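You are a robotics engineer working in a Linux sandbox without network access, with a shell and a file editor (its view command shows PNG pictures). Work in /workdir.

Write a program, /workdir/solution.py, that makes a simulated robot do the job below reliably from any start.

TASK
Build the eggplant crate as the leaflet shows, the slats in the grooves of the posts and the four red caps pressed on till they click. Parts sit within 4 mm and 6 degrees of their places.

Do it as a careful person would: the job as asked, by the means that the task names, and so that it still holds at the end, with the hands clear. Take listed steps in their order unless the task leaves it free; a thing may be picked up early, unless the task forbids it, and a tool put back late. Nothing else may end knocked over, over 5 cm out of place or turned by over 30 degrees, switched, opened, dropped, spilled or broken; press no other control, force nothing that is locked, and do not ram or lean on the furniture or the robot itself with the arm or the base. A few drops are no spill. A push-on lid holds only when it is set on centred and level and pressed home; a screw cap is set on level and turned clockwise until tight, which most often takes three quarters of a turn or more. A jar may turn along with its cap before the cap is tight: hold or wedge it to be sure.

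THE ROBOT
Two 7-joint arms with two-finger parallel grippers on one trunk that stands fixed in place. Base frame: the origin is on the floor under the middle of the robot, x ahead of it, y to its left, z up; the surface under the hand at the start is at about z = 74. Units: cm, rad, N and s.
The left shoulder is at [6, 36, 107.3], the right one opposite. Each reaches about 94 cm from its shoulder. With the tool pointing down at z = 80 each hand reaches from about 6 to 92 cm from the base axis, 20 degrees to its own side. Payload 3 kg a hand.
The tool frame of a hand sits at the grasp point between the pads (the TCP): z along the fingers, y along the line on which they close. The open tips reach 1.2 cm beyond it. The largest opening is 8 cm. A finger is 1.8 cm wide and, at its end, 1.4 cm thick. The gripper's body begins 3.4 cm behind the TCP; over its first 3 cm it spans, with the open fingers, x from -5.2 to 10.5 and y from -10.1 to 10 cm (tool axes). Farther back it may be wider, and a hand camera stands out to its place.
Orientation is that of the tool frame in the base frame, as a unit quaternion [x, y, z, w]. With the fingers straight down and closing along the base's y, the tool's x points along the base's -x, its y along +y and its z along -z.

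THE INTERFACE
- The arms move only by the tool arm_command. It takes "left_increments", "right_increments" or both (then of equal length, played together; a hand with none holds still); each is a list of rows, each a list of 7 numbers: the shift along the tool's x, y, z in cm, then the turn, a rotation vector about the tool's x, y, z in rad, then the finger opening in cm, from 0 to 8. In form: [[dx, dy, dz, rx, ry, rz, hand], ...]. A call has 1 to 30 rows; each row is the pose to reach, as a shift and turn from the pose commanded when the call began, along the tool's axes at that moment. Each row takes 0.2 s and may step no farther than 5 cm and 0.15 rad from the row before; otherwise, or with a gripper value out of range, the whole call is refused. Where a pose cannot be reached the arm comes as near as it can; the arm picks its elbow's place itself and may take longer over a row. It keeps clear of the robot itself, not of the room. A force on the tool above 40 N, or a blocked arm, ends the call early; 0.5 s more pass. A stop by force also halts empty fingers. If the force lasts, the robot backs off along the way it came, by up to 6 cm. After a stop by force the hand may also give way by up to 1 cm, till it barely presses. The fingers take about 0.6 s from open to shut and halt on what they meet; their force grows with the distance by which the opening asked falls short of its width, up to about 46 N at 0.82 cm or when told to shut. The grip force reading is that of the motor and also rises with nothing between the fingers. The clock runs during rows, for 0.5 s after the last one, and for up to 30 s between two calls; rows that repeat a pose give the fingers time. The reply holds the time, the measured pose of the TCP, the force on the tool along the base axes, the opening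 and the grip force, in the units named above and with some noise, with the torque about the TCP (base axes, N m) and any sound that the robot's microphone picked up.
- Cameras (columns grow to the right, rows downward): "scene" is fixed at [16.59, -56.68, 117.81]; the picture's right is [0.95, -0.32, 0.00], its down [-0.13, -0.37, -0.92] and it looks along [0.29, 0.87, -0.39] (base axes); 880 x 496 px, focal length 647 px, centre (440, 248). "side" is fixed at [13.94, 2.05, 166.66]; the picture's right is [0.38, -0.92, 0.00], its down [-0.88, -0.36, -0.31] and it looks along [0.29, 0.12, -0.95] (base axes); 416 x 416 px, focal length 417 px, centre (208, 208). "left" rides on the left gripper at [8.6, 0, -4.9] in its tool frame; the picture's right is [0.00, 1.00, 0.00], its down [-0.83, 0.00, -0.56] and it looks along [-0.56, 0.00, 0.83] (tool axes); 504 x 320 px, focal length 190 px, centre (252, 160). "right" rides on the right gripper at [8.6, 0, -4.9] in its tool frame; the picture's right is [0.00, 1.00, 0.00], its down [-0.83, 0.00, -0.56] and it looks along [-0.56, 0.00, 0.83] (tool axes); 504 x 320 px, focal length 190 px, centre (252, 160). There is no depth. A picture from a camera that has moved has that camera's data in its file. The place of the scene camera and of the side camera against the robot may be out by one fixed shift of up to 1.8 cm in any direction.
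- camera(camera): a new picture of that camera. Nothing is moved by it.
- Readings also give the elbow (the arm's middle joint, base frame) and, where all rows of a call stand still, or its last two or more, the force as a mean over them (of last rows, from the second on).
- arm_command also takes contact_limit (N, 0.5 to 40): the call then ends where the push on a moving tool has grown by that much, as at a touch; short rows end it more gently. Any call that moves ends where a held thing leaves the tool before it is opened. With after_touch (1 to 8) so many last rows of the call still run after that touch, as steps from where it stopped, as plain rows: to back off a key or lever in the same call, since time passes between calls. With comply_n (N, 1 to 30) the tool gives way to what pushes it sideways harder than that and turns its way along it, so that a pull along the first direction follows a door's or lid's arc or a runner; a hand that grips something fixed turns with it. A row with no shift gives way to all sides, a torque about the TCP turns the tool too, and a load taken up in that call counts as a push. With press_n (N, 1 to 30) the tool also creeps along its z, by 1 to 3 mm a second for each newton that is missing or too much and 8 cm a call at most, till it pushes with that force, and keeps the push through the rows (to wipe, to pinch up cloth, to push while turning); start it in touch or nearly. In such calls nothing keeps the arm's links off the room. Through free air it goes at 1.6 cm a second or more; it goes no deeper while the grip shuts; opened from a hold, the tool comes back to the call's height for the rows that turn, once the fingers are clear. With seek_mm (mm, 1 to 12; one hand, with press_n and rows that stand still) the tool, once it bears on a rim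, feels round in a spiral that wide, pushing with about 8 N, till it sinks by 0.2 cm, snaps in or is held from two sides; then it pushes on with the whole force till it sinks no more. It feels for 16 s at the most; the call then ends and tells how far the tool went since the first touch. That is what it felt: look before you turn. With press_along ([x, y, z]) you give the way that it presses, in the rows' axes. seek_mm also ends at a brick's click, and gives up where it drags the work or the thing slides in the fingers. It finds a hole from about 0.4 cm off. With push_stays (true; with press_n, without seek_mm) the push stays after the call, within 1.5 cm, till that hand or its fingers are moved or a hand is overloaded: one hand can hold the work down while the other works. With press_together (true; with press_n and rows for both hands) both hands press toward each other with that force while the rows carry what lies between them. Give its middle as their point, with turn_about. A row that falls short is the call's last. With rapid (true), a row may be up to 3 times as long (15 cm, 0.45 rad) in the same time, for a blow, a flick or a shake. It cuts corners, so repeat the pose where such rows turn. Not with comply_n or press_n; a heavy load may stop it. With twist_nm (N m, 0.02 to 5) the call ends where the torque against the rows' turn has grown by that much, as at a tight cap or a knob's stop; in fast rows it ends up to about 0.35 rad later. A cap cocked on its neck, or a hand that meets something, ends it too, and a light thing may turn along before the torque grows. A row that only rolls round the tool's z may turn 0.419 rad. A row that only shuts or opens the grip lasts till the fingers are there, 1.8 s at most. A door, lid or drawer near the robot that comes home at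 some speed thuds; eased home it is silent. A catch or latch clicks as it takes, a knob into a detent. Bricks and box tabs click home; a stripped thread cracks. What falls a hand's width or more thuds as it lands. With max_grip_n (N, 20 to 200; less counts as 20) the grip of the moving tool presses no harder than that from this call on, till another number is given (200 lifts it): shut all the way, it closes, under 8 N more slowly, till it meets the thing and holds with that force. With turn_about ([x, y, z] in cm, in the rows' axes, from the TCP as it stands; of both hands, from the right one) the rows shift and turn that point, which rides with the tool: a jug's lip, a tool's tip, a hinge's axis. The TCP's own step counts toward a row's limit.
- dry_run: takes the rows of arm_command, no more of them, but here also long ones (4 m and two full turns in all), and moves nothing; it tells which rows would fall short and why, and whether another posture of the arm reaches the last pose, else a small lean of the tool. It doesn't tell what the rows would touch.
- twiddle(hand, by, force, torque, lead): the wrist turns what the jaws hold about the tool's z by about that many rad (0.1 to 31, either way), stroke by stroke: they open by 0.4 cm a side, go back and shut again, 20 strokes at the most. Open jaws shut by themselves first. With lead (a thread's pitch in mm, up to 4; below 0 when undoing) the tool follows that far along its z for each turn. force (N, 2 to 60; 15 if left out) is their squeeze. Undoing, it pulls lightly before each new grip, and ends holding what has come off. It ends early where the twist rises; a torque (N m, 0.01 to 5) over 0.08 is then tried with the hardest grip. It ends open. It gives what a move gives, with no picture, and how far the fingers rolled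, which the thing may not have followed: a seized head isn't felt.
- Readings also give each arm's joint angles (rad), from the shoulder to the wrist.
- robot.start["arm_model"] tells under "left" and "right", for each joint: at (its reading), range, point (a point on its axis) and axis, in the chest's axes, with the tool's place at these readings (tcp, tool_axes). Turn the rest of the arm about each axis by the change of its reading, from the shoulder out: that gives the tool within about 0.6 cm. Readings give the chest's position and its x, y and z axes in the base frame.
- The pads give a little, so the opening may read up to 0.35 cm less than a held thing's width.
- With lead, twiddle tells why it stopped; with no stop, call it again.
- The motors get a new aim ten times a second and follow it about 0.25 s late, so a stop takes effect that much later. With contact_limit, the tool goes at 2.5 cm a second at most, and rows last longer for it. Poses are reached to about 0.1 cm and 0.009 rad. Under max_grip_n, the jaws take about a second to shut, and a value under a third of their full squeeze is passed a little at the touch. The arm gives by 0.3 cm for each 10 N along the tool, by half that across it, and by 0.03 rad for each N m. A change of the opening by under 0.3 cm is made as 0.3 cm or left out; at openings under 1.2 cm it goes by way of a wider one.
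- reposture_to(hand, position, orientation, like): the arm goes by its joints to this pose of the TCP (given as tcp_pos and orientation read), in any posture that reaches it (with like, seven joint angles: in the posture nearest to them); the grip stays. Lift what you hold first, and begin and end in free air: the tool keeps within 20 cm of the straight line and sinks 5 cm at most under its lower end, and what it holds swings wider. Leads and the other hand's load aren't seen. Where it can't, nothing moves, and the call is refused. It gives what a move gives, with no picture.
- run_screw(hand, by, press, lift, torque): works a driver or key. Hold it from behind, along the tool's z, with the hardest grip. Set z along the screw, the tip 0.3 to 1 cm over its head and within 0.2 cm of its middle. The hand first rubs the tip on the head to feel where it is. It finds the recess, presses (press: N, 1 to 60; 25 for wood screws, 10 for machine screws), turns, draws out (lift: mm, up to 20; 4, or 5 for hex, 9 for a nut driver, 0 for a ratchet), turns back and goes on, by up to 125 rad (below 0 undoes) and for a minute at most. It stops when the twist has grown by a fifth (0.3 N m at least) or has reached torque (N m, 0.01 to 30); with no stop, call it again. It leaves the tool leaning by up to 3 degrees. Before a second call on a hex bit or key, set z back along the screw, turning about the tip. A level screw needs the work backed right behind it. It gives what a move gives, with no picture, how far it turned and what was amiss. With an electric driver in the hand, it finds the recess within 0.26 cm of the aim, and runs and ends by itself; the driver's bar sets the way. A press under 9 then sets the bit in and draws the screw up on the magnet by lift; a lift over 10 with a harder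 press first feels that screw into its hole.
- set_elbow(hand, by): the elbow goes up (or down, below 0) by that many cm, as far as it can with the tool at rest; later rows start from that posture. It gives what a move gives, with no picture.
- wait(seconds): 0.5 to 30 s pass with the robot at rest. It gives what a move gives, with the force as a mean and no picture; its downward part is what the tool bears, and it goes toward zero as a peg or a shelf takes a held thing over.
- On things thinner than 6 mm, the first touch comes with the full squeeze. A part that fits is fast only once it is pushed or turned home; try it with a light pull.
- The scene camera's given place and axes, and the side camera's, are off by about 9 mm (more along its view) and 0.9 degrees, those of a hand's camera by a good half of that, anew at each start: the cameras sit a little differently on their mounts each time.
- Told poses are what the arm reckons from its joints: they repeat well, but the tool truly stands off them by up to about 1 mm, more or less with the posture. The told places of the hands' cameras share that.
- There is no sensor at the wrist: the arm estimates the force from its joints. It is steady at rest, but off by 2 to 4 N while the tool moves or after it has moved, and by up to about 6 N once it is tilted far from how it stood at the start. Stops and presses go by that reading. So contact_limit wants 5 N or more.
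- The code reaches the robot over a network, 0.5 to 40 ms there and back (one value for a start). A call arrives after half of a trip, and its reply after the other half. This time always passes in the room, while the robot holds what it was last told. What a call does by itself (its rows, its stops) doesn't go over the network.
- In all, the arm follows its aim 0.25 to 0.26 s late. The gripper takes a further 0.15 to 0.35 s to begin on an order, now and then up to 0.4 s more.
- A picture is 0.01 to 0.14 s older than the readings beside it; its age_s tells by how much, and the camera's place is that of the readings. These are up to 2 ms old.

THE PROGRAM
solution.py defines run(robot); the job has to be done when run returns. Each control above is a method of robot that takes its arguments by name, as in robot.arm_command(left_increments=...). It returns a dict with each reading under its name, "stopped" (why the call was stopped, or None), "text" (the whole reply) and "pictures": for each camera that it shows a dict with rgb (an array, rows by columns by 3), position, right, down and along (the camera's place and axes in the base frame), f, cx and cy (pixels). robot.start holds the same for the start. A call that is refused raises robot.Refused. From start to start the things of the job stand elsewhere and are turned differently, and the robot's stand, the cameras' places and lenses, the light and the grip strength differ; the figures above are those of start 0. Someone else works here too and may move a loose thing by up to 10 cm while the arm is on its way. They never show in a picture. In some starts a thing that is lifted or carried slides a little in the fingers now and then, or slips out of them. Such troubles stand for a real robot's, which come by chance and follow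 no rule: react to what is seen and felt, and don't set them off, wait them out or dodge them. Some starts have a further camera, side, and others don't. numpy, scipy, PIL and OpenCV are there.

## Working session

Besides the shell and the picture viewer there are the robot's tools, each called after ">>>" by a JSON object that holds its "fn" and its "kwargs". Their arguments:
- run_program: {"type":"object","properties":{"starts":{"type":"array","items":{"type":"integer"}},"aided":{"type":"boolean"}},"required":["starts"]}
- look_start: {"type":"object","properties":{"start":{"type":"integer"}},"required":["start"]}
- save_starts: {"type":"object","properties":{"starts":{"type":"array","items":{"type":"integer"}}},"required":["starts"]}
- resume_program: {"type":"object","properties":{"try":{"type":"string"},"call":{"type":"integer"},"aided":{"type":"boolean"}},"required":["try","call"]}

Start 0 reads:
clock: 0.0
left_tcp_pos: [57.0, 36.17, 99.56]
left_orientation: [-0.001, 1.0, 0.0, 0.0]
left_ft_force: [0.0, 0.0, 0.0]
left_wrist_torque: [0.0, 0.0, 0.0]
left_grip_width: 8.0
left_gripper_force: 0.2
left_joint angles: [0.003, -0.016, -0.005, 2.297, 0.0, 0.86, 0.0]
left_elbow: [13.71, 35.99, 138.99]
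right_tcp_pos: [56.19, -12.86, 106.85]
right_orientation: [0.0, 1.0, 0.0, 0.0]
right_ft_force: [0.0, 0.0, 0.0]
right_wrist_torque: [0.0, 0.0, 0.0]
right_grip_width: 8.0
right_gripper_force: 0.1
right_joint angles: [0.361, 0.017, 0.072, 2.054, -0.002, 1.07, 0.435]
right_elbow: [14.0, -32.39, 138.81]
chest position: [0.01, 0.0, 107.31]
chest axes: [[1.0, 0.0004, 0.0], [-0.0004, 1.0, 0.0], [0.0, 0.0, 1.0]]
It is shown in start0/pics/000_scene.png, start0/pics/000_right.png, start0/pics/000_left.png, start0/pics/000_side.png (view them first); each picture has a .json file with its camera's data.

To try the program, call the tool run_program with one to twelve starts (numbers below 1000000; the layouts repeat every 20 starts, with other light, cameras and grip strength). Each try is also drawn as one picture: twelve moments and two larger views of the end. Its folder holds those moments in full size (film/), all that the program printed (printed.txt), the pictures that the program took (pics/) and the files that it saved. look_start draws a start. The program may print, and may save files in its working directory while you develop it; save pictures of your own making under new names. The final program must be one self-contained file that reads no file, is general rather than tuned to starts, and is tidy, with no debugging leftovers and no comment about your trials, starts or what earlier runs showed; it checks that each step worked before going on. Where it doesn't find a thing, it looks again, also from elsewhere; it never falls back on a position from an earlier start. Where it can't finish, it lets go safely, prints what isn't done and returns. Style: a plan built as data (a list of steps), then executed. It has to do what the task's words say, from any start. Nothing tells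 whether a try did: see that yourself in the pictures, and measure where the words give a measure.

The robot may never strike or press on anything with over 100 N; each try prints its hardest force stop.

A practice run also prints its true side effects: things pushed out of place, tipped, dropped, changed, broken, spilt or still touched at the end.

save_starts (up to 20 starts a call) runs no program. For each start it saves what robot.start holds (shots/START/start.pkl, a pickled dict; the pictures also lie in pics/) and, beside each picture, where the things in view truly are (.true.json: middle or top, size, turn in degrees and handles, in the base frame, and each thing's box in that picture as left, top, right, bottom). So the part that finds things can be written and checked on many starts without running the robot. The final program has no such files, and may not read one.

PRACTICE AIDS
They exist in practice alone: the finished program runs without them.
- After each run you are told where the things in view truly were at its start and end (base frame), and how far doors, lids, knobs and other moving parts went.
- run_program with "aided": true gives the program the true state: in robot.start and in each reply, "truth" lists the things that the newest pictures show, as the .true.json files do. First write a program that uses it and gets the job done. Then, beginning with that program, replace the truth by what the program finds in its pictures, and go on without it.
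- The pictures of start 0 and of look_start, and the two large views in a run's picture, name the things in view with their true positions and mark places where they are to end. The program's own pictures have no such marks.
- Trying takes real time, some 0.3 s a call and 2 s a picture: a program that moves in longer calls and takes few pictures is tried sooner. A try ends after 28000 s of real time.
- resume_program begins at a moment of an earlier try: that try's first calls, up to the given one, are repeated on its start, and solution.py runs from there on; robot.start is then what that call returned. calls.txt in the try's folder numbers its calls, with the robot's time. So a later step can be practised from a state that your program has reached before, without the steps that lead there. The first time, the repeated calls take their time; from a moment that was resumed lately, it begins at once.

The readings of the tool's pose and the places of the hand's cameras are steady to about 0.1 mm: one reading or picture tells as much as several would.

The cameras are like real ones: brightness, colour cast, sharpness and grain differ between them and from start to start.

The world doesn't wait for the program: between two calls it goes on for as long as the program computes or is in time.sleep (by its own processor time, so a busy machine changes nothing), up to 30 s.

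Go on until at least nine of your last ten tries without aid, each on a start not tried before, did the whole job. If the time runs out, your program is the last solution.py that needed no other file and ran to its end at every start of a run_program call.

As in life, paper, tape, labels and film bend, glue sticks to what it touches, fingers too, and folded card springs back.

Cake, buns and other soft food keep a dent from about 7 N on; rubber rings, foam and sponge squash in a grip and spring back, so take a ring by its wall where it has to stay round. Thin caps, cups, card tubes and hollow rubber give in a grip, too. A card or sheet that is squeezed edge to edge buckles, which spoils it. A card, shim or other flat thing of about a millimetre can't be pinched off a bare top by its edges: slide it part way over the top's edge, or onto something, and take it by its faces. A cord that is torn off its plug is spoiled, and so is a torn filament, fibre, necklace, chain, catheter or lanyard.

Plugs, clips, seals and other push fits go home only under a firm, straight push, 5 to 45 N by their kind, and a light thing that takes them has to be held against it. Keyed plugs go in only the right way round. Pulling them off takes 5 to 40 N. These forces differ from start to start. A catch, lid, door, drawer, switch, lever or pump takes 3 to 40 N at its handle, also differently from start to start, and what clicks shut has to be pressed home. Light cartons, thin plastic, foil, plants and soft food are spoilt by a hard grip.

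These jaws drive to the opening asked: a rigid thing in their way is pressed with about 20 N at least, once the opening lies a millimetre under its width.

```bash
cd /workdir; ls -laR . | head -50; for f in start0/pics/*.json; do echo $f; cat $f; echo; done; nproc; free -g; python3 -V; pip list 2>/dev/null | head -50
```

```text
.:
total 16
drwxr-xr-x  4 agent agent 4096 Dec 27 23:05 .
drwxr-xr-x 22 root  root  4096 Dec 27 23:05 ..
drwxr-xr-x  2 agent agent 4096 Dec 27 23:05 pics
drwxr-xr-x  3 agent agent 4096 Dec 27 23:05 start0

./pics:
total 8
drwxr-xr-x 2 agent agent 4096 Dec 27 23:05 .
drwxr-xr-x 4 agent agent 4096 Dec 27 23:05 ..

./start0:
total 12
drwxr-xr-x 3 agent agent 4096 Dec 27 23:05 .
drwxr-xr-x 4 agent agent 4096 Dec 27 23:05 ..
drwxr-xr-x 2 agent agent 4096 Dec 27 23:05 pics

./start0/pics:
total 1480
drwxr-xr-x 2 agent agent   4096 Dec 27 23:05 .
drwxr-xr-x 3 agent agent   4096 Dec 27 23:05 ..
-rw-r--r-- 1 agent agent    194 Jan  1  1970 000_left.json
-rw-r--r-- 1 agent agent 248029 Jan  1  1970 000_left.png
-rw-r--r-- 1 agent agent    196 Jan  1  1970 000_right.json
-rw-r--r-- 1 agent agent 256338 Jan  1  1970 000_right.png
-rw-r--r-- 1 agent agent    194 Jan  1  1970 000_scene.json
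-rw-r--r-- 1 agent agent 688385 Jan  1  1970 000_scene.png
-rw-r--r-- 1 agent agent    195 Jan  1  1970 000_side.json
-rw-r--r-- 1 agent agent 290235 Jan  1  1970 000_side.png
start0/pics/000_left.json
{"position": [48.38, 36.19, 104.47], "right": [-0.0012, 1.0, -0.0003], "down": [0.8266, 0.0012, 0.5627], "along": [0.5627, 0.0005, -0.8266], "f": 189.6, "cx": 252.0, "cy": 160.0, "age_s": 0.047}
start0/pics/000_right.json
{"position": [47.66, -12.86, 111.66], "right": [0.0017, 1.0, -0.0005], "down": [0.8262, -0.0011, 0.5634], "along": [0.5634, -0.0014, -0.8262], "f": 189.6, "cx": 252.0, "cy": 160.0, "age_s": 0.039}
start0/pics/000_scene.json
{"position": [16.59, -56.68, 117.81], "right": [0.9476, -0.3195, 0.0], "down": [-0.1252, -0.3714, -0.92], "along": [0.294, 0.8718, -0.3919], "f": 646.9, "cx": 440.0, "cy": 248.0, "age_s": 0.052}
start0/pics/000_side.json
{"position": [13.94, 2.05, 166.66], "right": [0.3805, -0.9248, 0.0], "down": [-0.8788, -0.3616, -0.3113], "along": [0.2879, 0.1184, -0.9503], "f": 416.7, "cx": 208.0, "cy": 208.0, "age_s": 0.077}
2
               total        used        free      shared  buff/cache   available
Mem:               3           0           3           0           0           3
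Swap:              0           0           0
Python 3.13.15
```

View /workdir/start0/pics/000_scene.png

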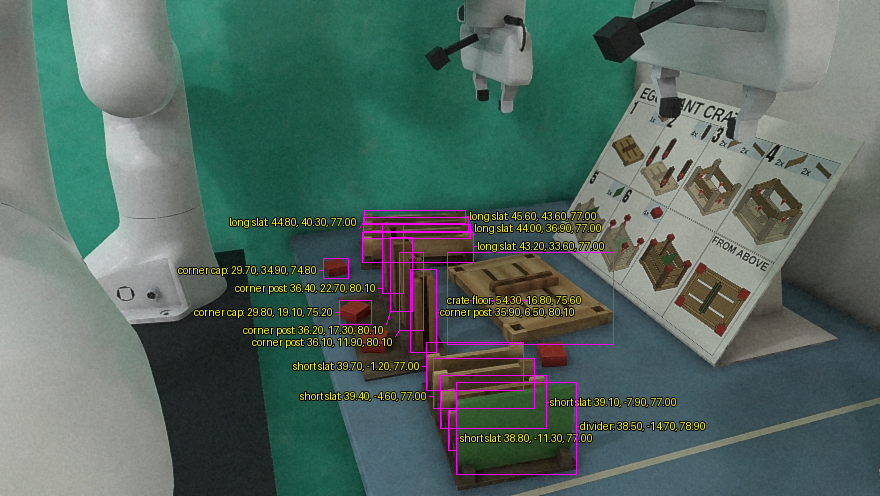

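View /workdir/start0/pics/000_right.png

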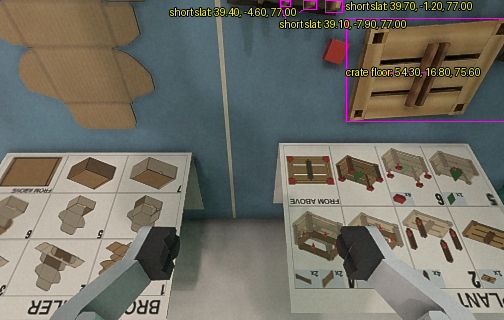

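View /workdir/start0/pics/000_left.png

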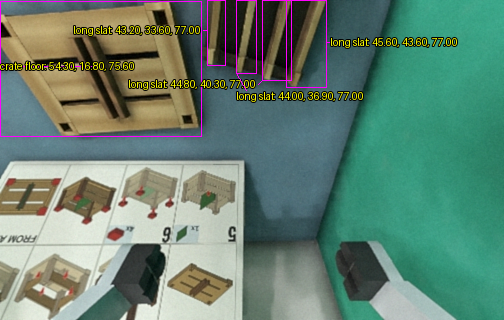

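View /workdir/start0/pics/000_side.png

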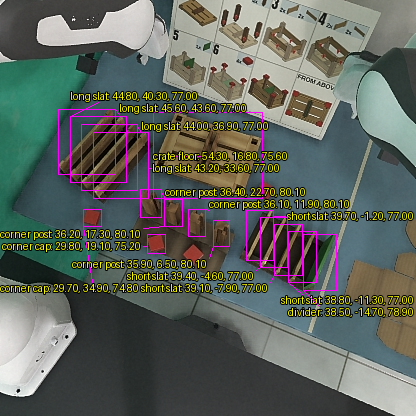

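>>> {"fn": "save_starts", "kwargs": {"starts": [0,1,2,3,4,5,6,7,8,9,10,11,12,13,14,15,16,17,18,19]}}

```text
shots/0: start.pkl, pics/000_scene.true.json, pics/000_right.true.json, pics/000_left.true.json, pics/000_side.true.json
shots/1: start.pkl, pics/000_scene.true.json, pics/000_right.true.json, pics/000_left.true.json, pics/000_side.true.json
shots/2: start.pkl, pics/000_scene.true.json, pics/000_right.true.json, pics/000_left.true.json, pics/000_side.true.json
shots/3: start.pkl, pics/000_scene.true.json, pics/000_right.true.json, pics/000_left.true.json, pics/000_side.true.json
shots/4: start.pkl, pics/000_scene.true.json, pics/000_right.true.json, pics/000_left.true.json, pics/000_side.true.json
shots/5: start.pkl, pics/000_scene.true.json, pics/000_right.true.json, pics/000_left.true.json, pics/000_side.true.json
shots/6: start.pkl, pics/000_scene.true.json, pics/000_right.true.json, pics/000_left.true.json, pics/000_side.true.json
shots/7: start.pkl, pics/000_scene.true.json, pics/000_right.true.json, pics/000_left.true.json, pics/000_side.true.json
shots/8: start.pkl, pics/000_scene.true.json, pics/000_right.true.json, pics/000_left.true.json, pics/000_side.true.json
shots/9: start.pkl, pics/000_scene.true.json, pics/000_right.true.json, pics/000_left.true.json, pics/000_side.true.json
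shots/10: start.pkl, pics/000_scene.true.json, pics/000_right.true.json, pics/000_left.true.json, pics/000_side.true.json
shots/11: start.pkl, pics/000_scene.true.json, pics/000_right.true.json, pics/000_left.true.json, pics/000_side.true.json
shots/12: start.pkl, pics/000_scene.true.json, pics/000_right.true.json, pics/000_left.true.json, pics/000_side.true.json
shots/13: start.pkl, pics/000_scene.true.json, pics/000_right.true.json, pics/000_left.true.json, pics/000_side.true.json
shots/14: start.pkl, pics/000_scene.true.json, pics/000_right.true.json, pics/000_left.true.json, pics/000_side.true.json
shots/15: start.pkl, pics/000_scene.true.json, pics/000_right.true.json, pics/000_left.true.json, pics/000_side.true.json
shots/16: start.pkl, pics/000_scene.true.json, pics/000_right.true.json, pics/000_left.true.json, pics/000_side.true.json
shots/17: start.pkl, pics/000_scene.true.json, pics/000_right.true.json, pics/000_left.true.json, pics/000_side.true.json
shots/18: start.pkl, pics/000_scene.true.json, pics/000_right.true.json, pics/000_left.true.json, pics/000_side.true.json
shots/19: start.pkl, pics/000_scene.true.json, pics/000_right.true.json, pics/000_left.true.json, pics/000_side.true.json
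```

```bash
cd /workdir; ls -R shots | head -40; python3 -c "
import numpy, scipy, PIL, cv2; print(numpy.__version__, scipy.__version__, PIL.__version__, cv2.__version__)
import importlib
for m in ['matplotlib','numba','sklearn','torch','skimage','mujoco']:
    try:
        importlib.import_module(m); print(m,'ok')
    except Exception as e: print(m,'no')
"; which gcc g++ cc
```

```text
shots:
0
1
10
11
12
13
14
15
16
17
18
19
2
3
4
5
6
7
8
9

shots/0:
pics
start.pkl

shots/0/pics:
000_left.json
000_left.png
000_left.true.json
000_right.json
000_right.png
000_right.true.json
000_scene.json
000_scene.png
000_scene.true.json
000_side.json
000_side.png
000_side.true.json

2.3.5 1.16.1 12.3.0 4.12.0
matplotlib no
numba no
sklearn no
torch no
skimage no
mujoco okwhich: no gcc in (/usr/local/sbin:/usr/local/bin:/usr/sbin:/usr/bin:/sbin:/bin)
which: no g++ in (/usr/local/sbin:/usr/local/bin:/usr/sbin:/usr/bin:/sbin:/bin)
which: no cc in (/usr/local/sbin:/usr/local/bin:/usr/sbin:/usr/bin:/sbin:/bin)
```

```bash
cd /workdir; cat shots/0/pics/000_scene.true.json; echo; python3 -c "
import pickle
s=pickle.load(open('shots/0/start.pkl','rb'))
for k,v in s.items():
    if k=='pictures':
        for c,p in v.items(): print(c,{a:(b.shape if a=='rgb' else b) for a,b in p.items()})
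    else: print(k,':',v)
"
```

```text
{"time_s": 0.0, "things": [{"name": "crate floor", "centre": [54.3, 16.8, 75.6], "size": [21.8, 15.2, 3.2], "yaw": -86.0, "tilt": 0, "foot_top_z": [74.0, 77.2], "box": [447, 252, 613, 344]}, {"name": "corner post", "centre": [36.4, 22.7, 80.1], "size": [2.4, 2.4, 11.2], "yaw": -92.0, "tilt": 0, "foot_top_z": [74.5, 85.6], "box": [382, 223, 403, 293]}, {"name": "corner post", "centre": [36.2, 17.3, 80.1], "size": [2.4, 2.4, 11.2], "yaw": -2.0, "tilt": 0, "foot_top_z": [74.5, 85.6], "box": [390, 237, 412, 311]}, {"name": "corner post", "centre": [36.1, 11.9, 80.1], "size": [2.4, 2.4, 11.2], "yaw": -92.0, "tilt": 0, "foot_top_z": [74.5, 85.6], "box": [399, 252, 423, 330]}, {"name": "corner post", "centre": [35.9, 6.5, 80.1], "size": [2.4, 2.4, 11.2], "yaw": 178.0, "tilt": 0, "foot_top_z": [74.5, 85.6], "box": [410, 269, 436, 352]}, {"name": "long slat", "centre": [45.6, 43.6, 77.0], "size": [17.8, 0.7, 4.4], "yaw": -13.0, "tilt": 0, "foot_top_z": [74.8, 79.2], "box": [364, 210, 465, 223]}, {"name": "short slat", "centre": [39.7, -1.2, 77.0], "size": [11.2, 0.7, 4.4], "yaw": -5.0, "tilt": 0, "foot_top_z": [74.8, 79.2], "box": [426, 342, 523, 390]}, {"name": "long slat", "centre": [44.8, 40.3, 77.0], "size": [17.8, 0.7, 4.4], "yaw": -13.0, "tilt": 0, "foot_top_z": [74.8, 79.2], "box": [363, 217, 468, 231]}, {"name": "short slat", "centre": [39.4, -4.6, 77.0], "size": [11.2, 0.7, 4.4], "yaw": -5.0, "tilt": 0, "foot_top_z": [74.8, 79.2], "box": [433, 358, 534, 408]}, {"name": "long slat", "centre": [44.0, 36.9, 77.0], "size": [17.8, 0.7, 4.4], "yaw": -13.0, "tilt": 0, "foot_top_z": [74.8, 79.2], "box": [363, 224, 470, 238]}, {"name": "short slat", "centre": [39.1, -7.9, 77.0], "size": [11.2, 0.7, 4.4], "yaw": -5.0, "tilt": 0, "foot_top_z":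 [74.8, 79.2], "box": [440, 375, 546, 428]}, {"name": "long slat", "centre": [43.2, 33.6, 77.0], "size": [17.8, 0.7, 4.4], "yaw": -13.0, "tilt": 0, "foot_top_z": [74.8, 79.2], "box": [362, 232, 473, 262]}, {"name": "short slat", "centre": [38.8, -11.3, 77.0], "size": [11.2, 0.7, 4.4], "yaw": -5.0, "tilt": 0, "foot_top_z": [74.8, 79.2], "box": [448, 410, 456, 450]}, {"name": "divider", "centre": [38.5, -14.7, 78.9], "size": [11.4, 0.7, 8.2], "yaw": -5.0, "tilt": 0, "foot_top_z": [74.8, 83.0], "box": [456, 382, 576, 474]}, {"name": "corner cap", "centre": [29.8, 19.1, 75.2], "size": [3.1, 3.1, 1.6], "yaw": -141.0, "tilt": 0, "foot_top_z": [74.4, 76.0], "box": [339, 300, 371, 324]}, {"name": "corner cap", "centre": [29.7, 34.9, 74.8], "size": [3.1, 3.1, 1.6], "yaw": -82.0, "tilt": 0, "foot_top_z": [74.0, 75.6], "box": [323, 258, 348, 278]}]}
stopped : None
text : clock: 0.0
left_tcp_pos: [57.0, 36.17, 99.56]
left_orientation: [-0.001, 1.0, 0.0, 0.0]
left_ft_force: [0.0, 0.0, 0.0]
left_wrist_torque: [0.0, 0.0, 0.0]
left_grip_width: 8.0
left_gripper_force: 0.2
left_joint angles: [0.003, -0.016, -0.005, 2.297, 0.0, 0.86, 0.0]
left_elbow: [13.71, 35.99, 138.99]
right_tcp_pos: [56.19, -12.86, 106.85]
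right_orientation: [0.0, 1.0, 0.0, 0.0]
right_ft_force: [0.0, 0.0, 0.0]
right_wrist_torque: [0.0, 0.0, 0.0]
right_grip_width: 8.0
right_gripper_force: 0.1
right_joint angles: [0.361, 0.017, 0.072, 2.054, -0.002, 1.07, 0.435]
right_elbow: [14.0, -32.39, 138.81]
chest position: [0.01, 0.0, 107.31]
chest axes: [[1.0, 0.0004, 0.0], [-0.0004, 1.0, 0.0], [0.0, 0.0, 1.0]]
clock : 0.0
left_tcp_pos : [57.0, 36.17, 99.56]
left_orientation : [-0.001, 1.0, 0.0, 0.0]
left_ft_force : [0.0, 0.0, 0.0]
left_wrist_torque : [0.0, 0.0, 0.0]
left_grip_width : 8.0
left_gripper_force : 0.2
left_joint angles : [0.003, -0.016, -0.005, 2.297, 0.0, 0.86, 0.0]
left_elbow : [13.71, 35.99, 138.99]
right_tcp_pos : [56.19, -12.86, 106.85]
right_orientation : [0.0, 1.0, 0.0, 0.0]
right_ft_force : [0.0, 0.0, 0.0]
right_wrist_torque : [0.0, 0.0, 0.0]
right_grip_width : 8.0
right_gripper_force : 0.1
right_joint angles : [0.361, 0.017, 0.072, 2.054, -0.002, 1.07, 0.435]
right_elbow : [14.0, -32.39, 138.81]
chest position : [0.01, 0.0, 107.31]
chest axes : [[1.0, 0.0004, 0.0], [-0.0004, 1.0, 0.0], [0.0, 0.0, 1.0]]
scene {'position': array([ 16.59, -56.68, 117.81]), 'right': array([ 0.9476, -0.3195,  0.    ]), 'down': array([-0.1252, -0.3714, -0.92  ]), 'along': array([ 0.294 ,  0.8718, -0.3919]), 'f': 646.9, 'cx': 440.0, 'cy': 248.0, 'age_s': 0.052, 'rgb': (496, 880, 3)}
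right {'position': array([ 47.66, -12.86, 111.66]), 'right': array([ 1.7e-03,  1.0e+00, -5.0e-04]), 'down': array([ 0.8262, -0.0011,  0.5634]), 'along': array([ 0.5634, -0.0014, -0.8262]), 'f': 189.6, 'cx': 252.0, 'cy': 160.0, 'age_s': 0.039, 'rgb': (320, 504, 3)}
left {'position': array([ 48.38,  36.19, 104.47]), 'right': array([-1.2e-03,  1.0e+00, -3.0e-04]), 'down': array([0.8266, 0.0012, 0.5627]), 'along': array([ 5.627e-01,  5.000e-04, -8.266e-01]), 'f': 189.6, 'cx': 252.0, 'cy': 160.0, 'age_s': 0.047, 'rgb': (320, 504, 3)}
side {'position': array([ 13.94,   2.05, 166.66]), 'right': array([ 0.3805, -0.9248,  0.    ]), 'down': array([-0.8788, -0.3616, -0.3113]), 'along': array([ 0.2879,  0.1184, -0.9503]), 'f': 416.7, 'cx': 208.0, 'cy': 208.0, 'age_s': 0.077, 'rgb': (416, 416, 3)}
arm_model : {'left': {'at': [0.00349, -0.01641, -0.00611, 2.29738, -0.00017, 0.8608, -0.00052], 'range': [[-2.86234, 2.86234], [-1.72788, 1.72788], [-2.86234, 2.86234], [0.10472, 3.03687], [-2.86234, 2.86234], [-0.57596, 3.12414], [-3.64774, 2.07694]], 'point': [[6.0, 36.0, 0.0], [6.0, 36.0, 0.0], [5.48, 36.0, 31.6], [13.73, 36.02, 31.73], [48.22, 36.11, 12.95], [48.22, 36.11, 12.95], [57.02, 36.13, 2.25]], 'axis': [[0.0, 0.0, -1.0], [0.0036, 1.0, 0.0], [0.0165, -0.0001, -0.9999], [-0.0025, 1.0, -0.0001], [-0.7583, -0.0018, 0.6519], [-0.0024, 1.0, 0.0001], [0.0002, -0.0001, 1.0]], 'slides': [False, False, False, False, False, False, False], 'tcp': [57.02, 36.13, -7.75], 'tool_axes': [[-1.0, -0.0019, 0.0002], [-0.0019, 1.0, 0.0001], [-0.0002, 0.0001, -1.0]]}, 'right': {'at': [0.36093, 0.01693, 0.07121, 2.0546, -0.00209, 1.06936, 0.43406], 'range': [[-2.86234, 2.86234], [-1.72788, 1.72788], [-2.86234, 2.86234], [0.10472, 3.03687], [-2.86234, 2.86234], [-0.57596, 3.12414], [-3.64774, 2.07694]],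 'point': [[6.0, -36.0, 0.0], [6.0, -36.0, 0.0], [6.5, -35.81, 31.6], [13.99, -32.36, 31.46], [48.17, -16.58, 20.25], [48.17, -16.58, 20.25], [56.17, -12.89, 9.56]], 'axis': [[0.0, 0.0, 1.0], [-0.3532, 0.9356, 0.0], [0.0159, 0.006, 0.9999], [-0.4188, 0.9081, 0.0012], [0.7963, 0.3679, -0.4802], [-0.4197, 0.9077, -0.0006], [0.0007, -0.0003, -1.0]], 'slides': [False, False, False, False, False, False, False], 'tcp': [56.18, -12.89, -0.44], 'tool_axes': [[-1.0, 0.001, -0.0007], [0.001, 1.0, -0.0003], [0.0007, -0.0003, -1.0]]}}
```

```bash
cd /workdir; mkdir -p v; python3 -c "
from PIL import Image
im=Image.open('shots/0/pics/000_scene.png')
im.crop((540,70,880,380)).resize((1360,1240),Image.LANCZOS).save('v/a.png')
im.crop((300,190,630,496)).resize((1320,1224),Image.LANCZOS).save('v/b.png')
"
```

```text
(no output)
```

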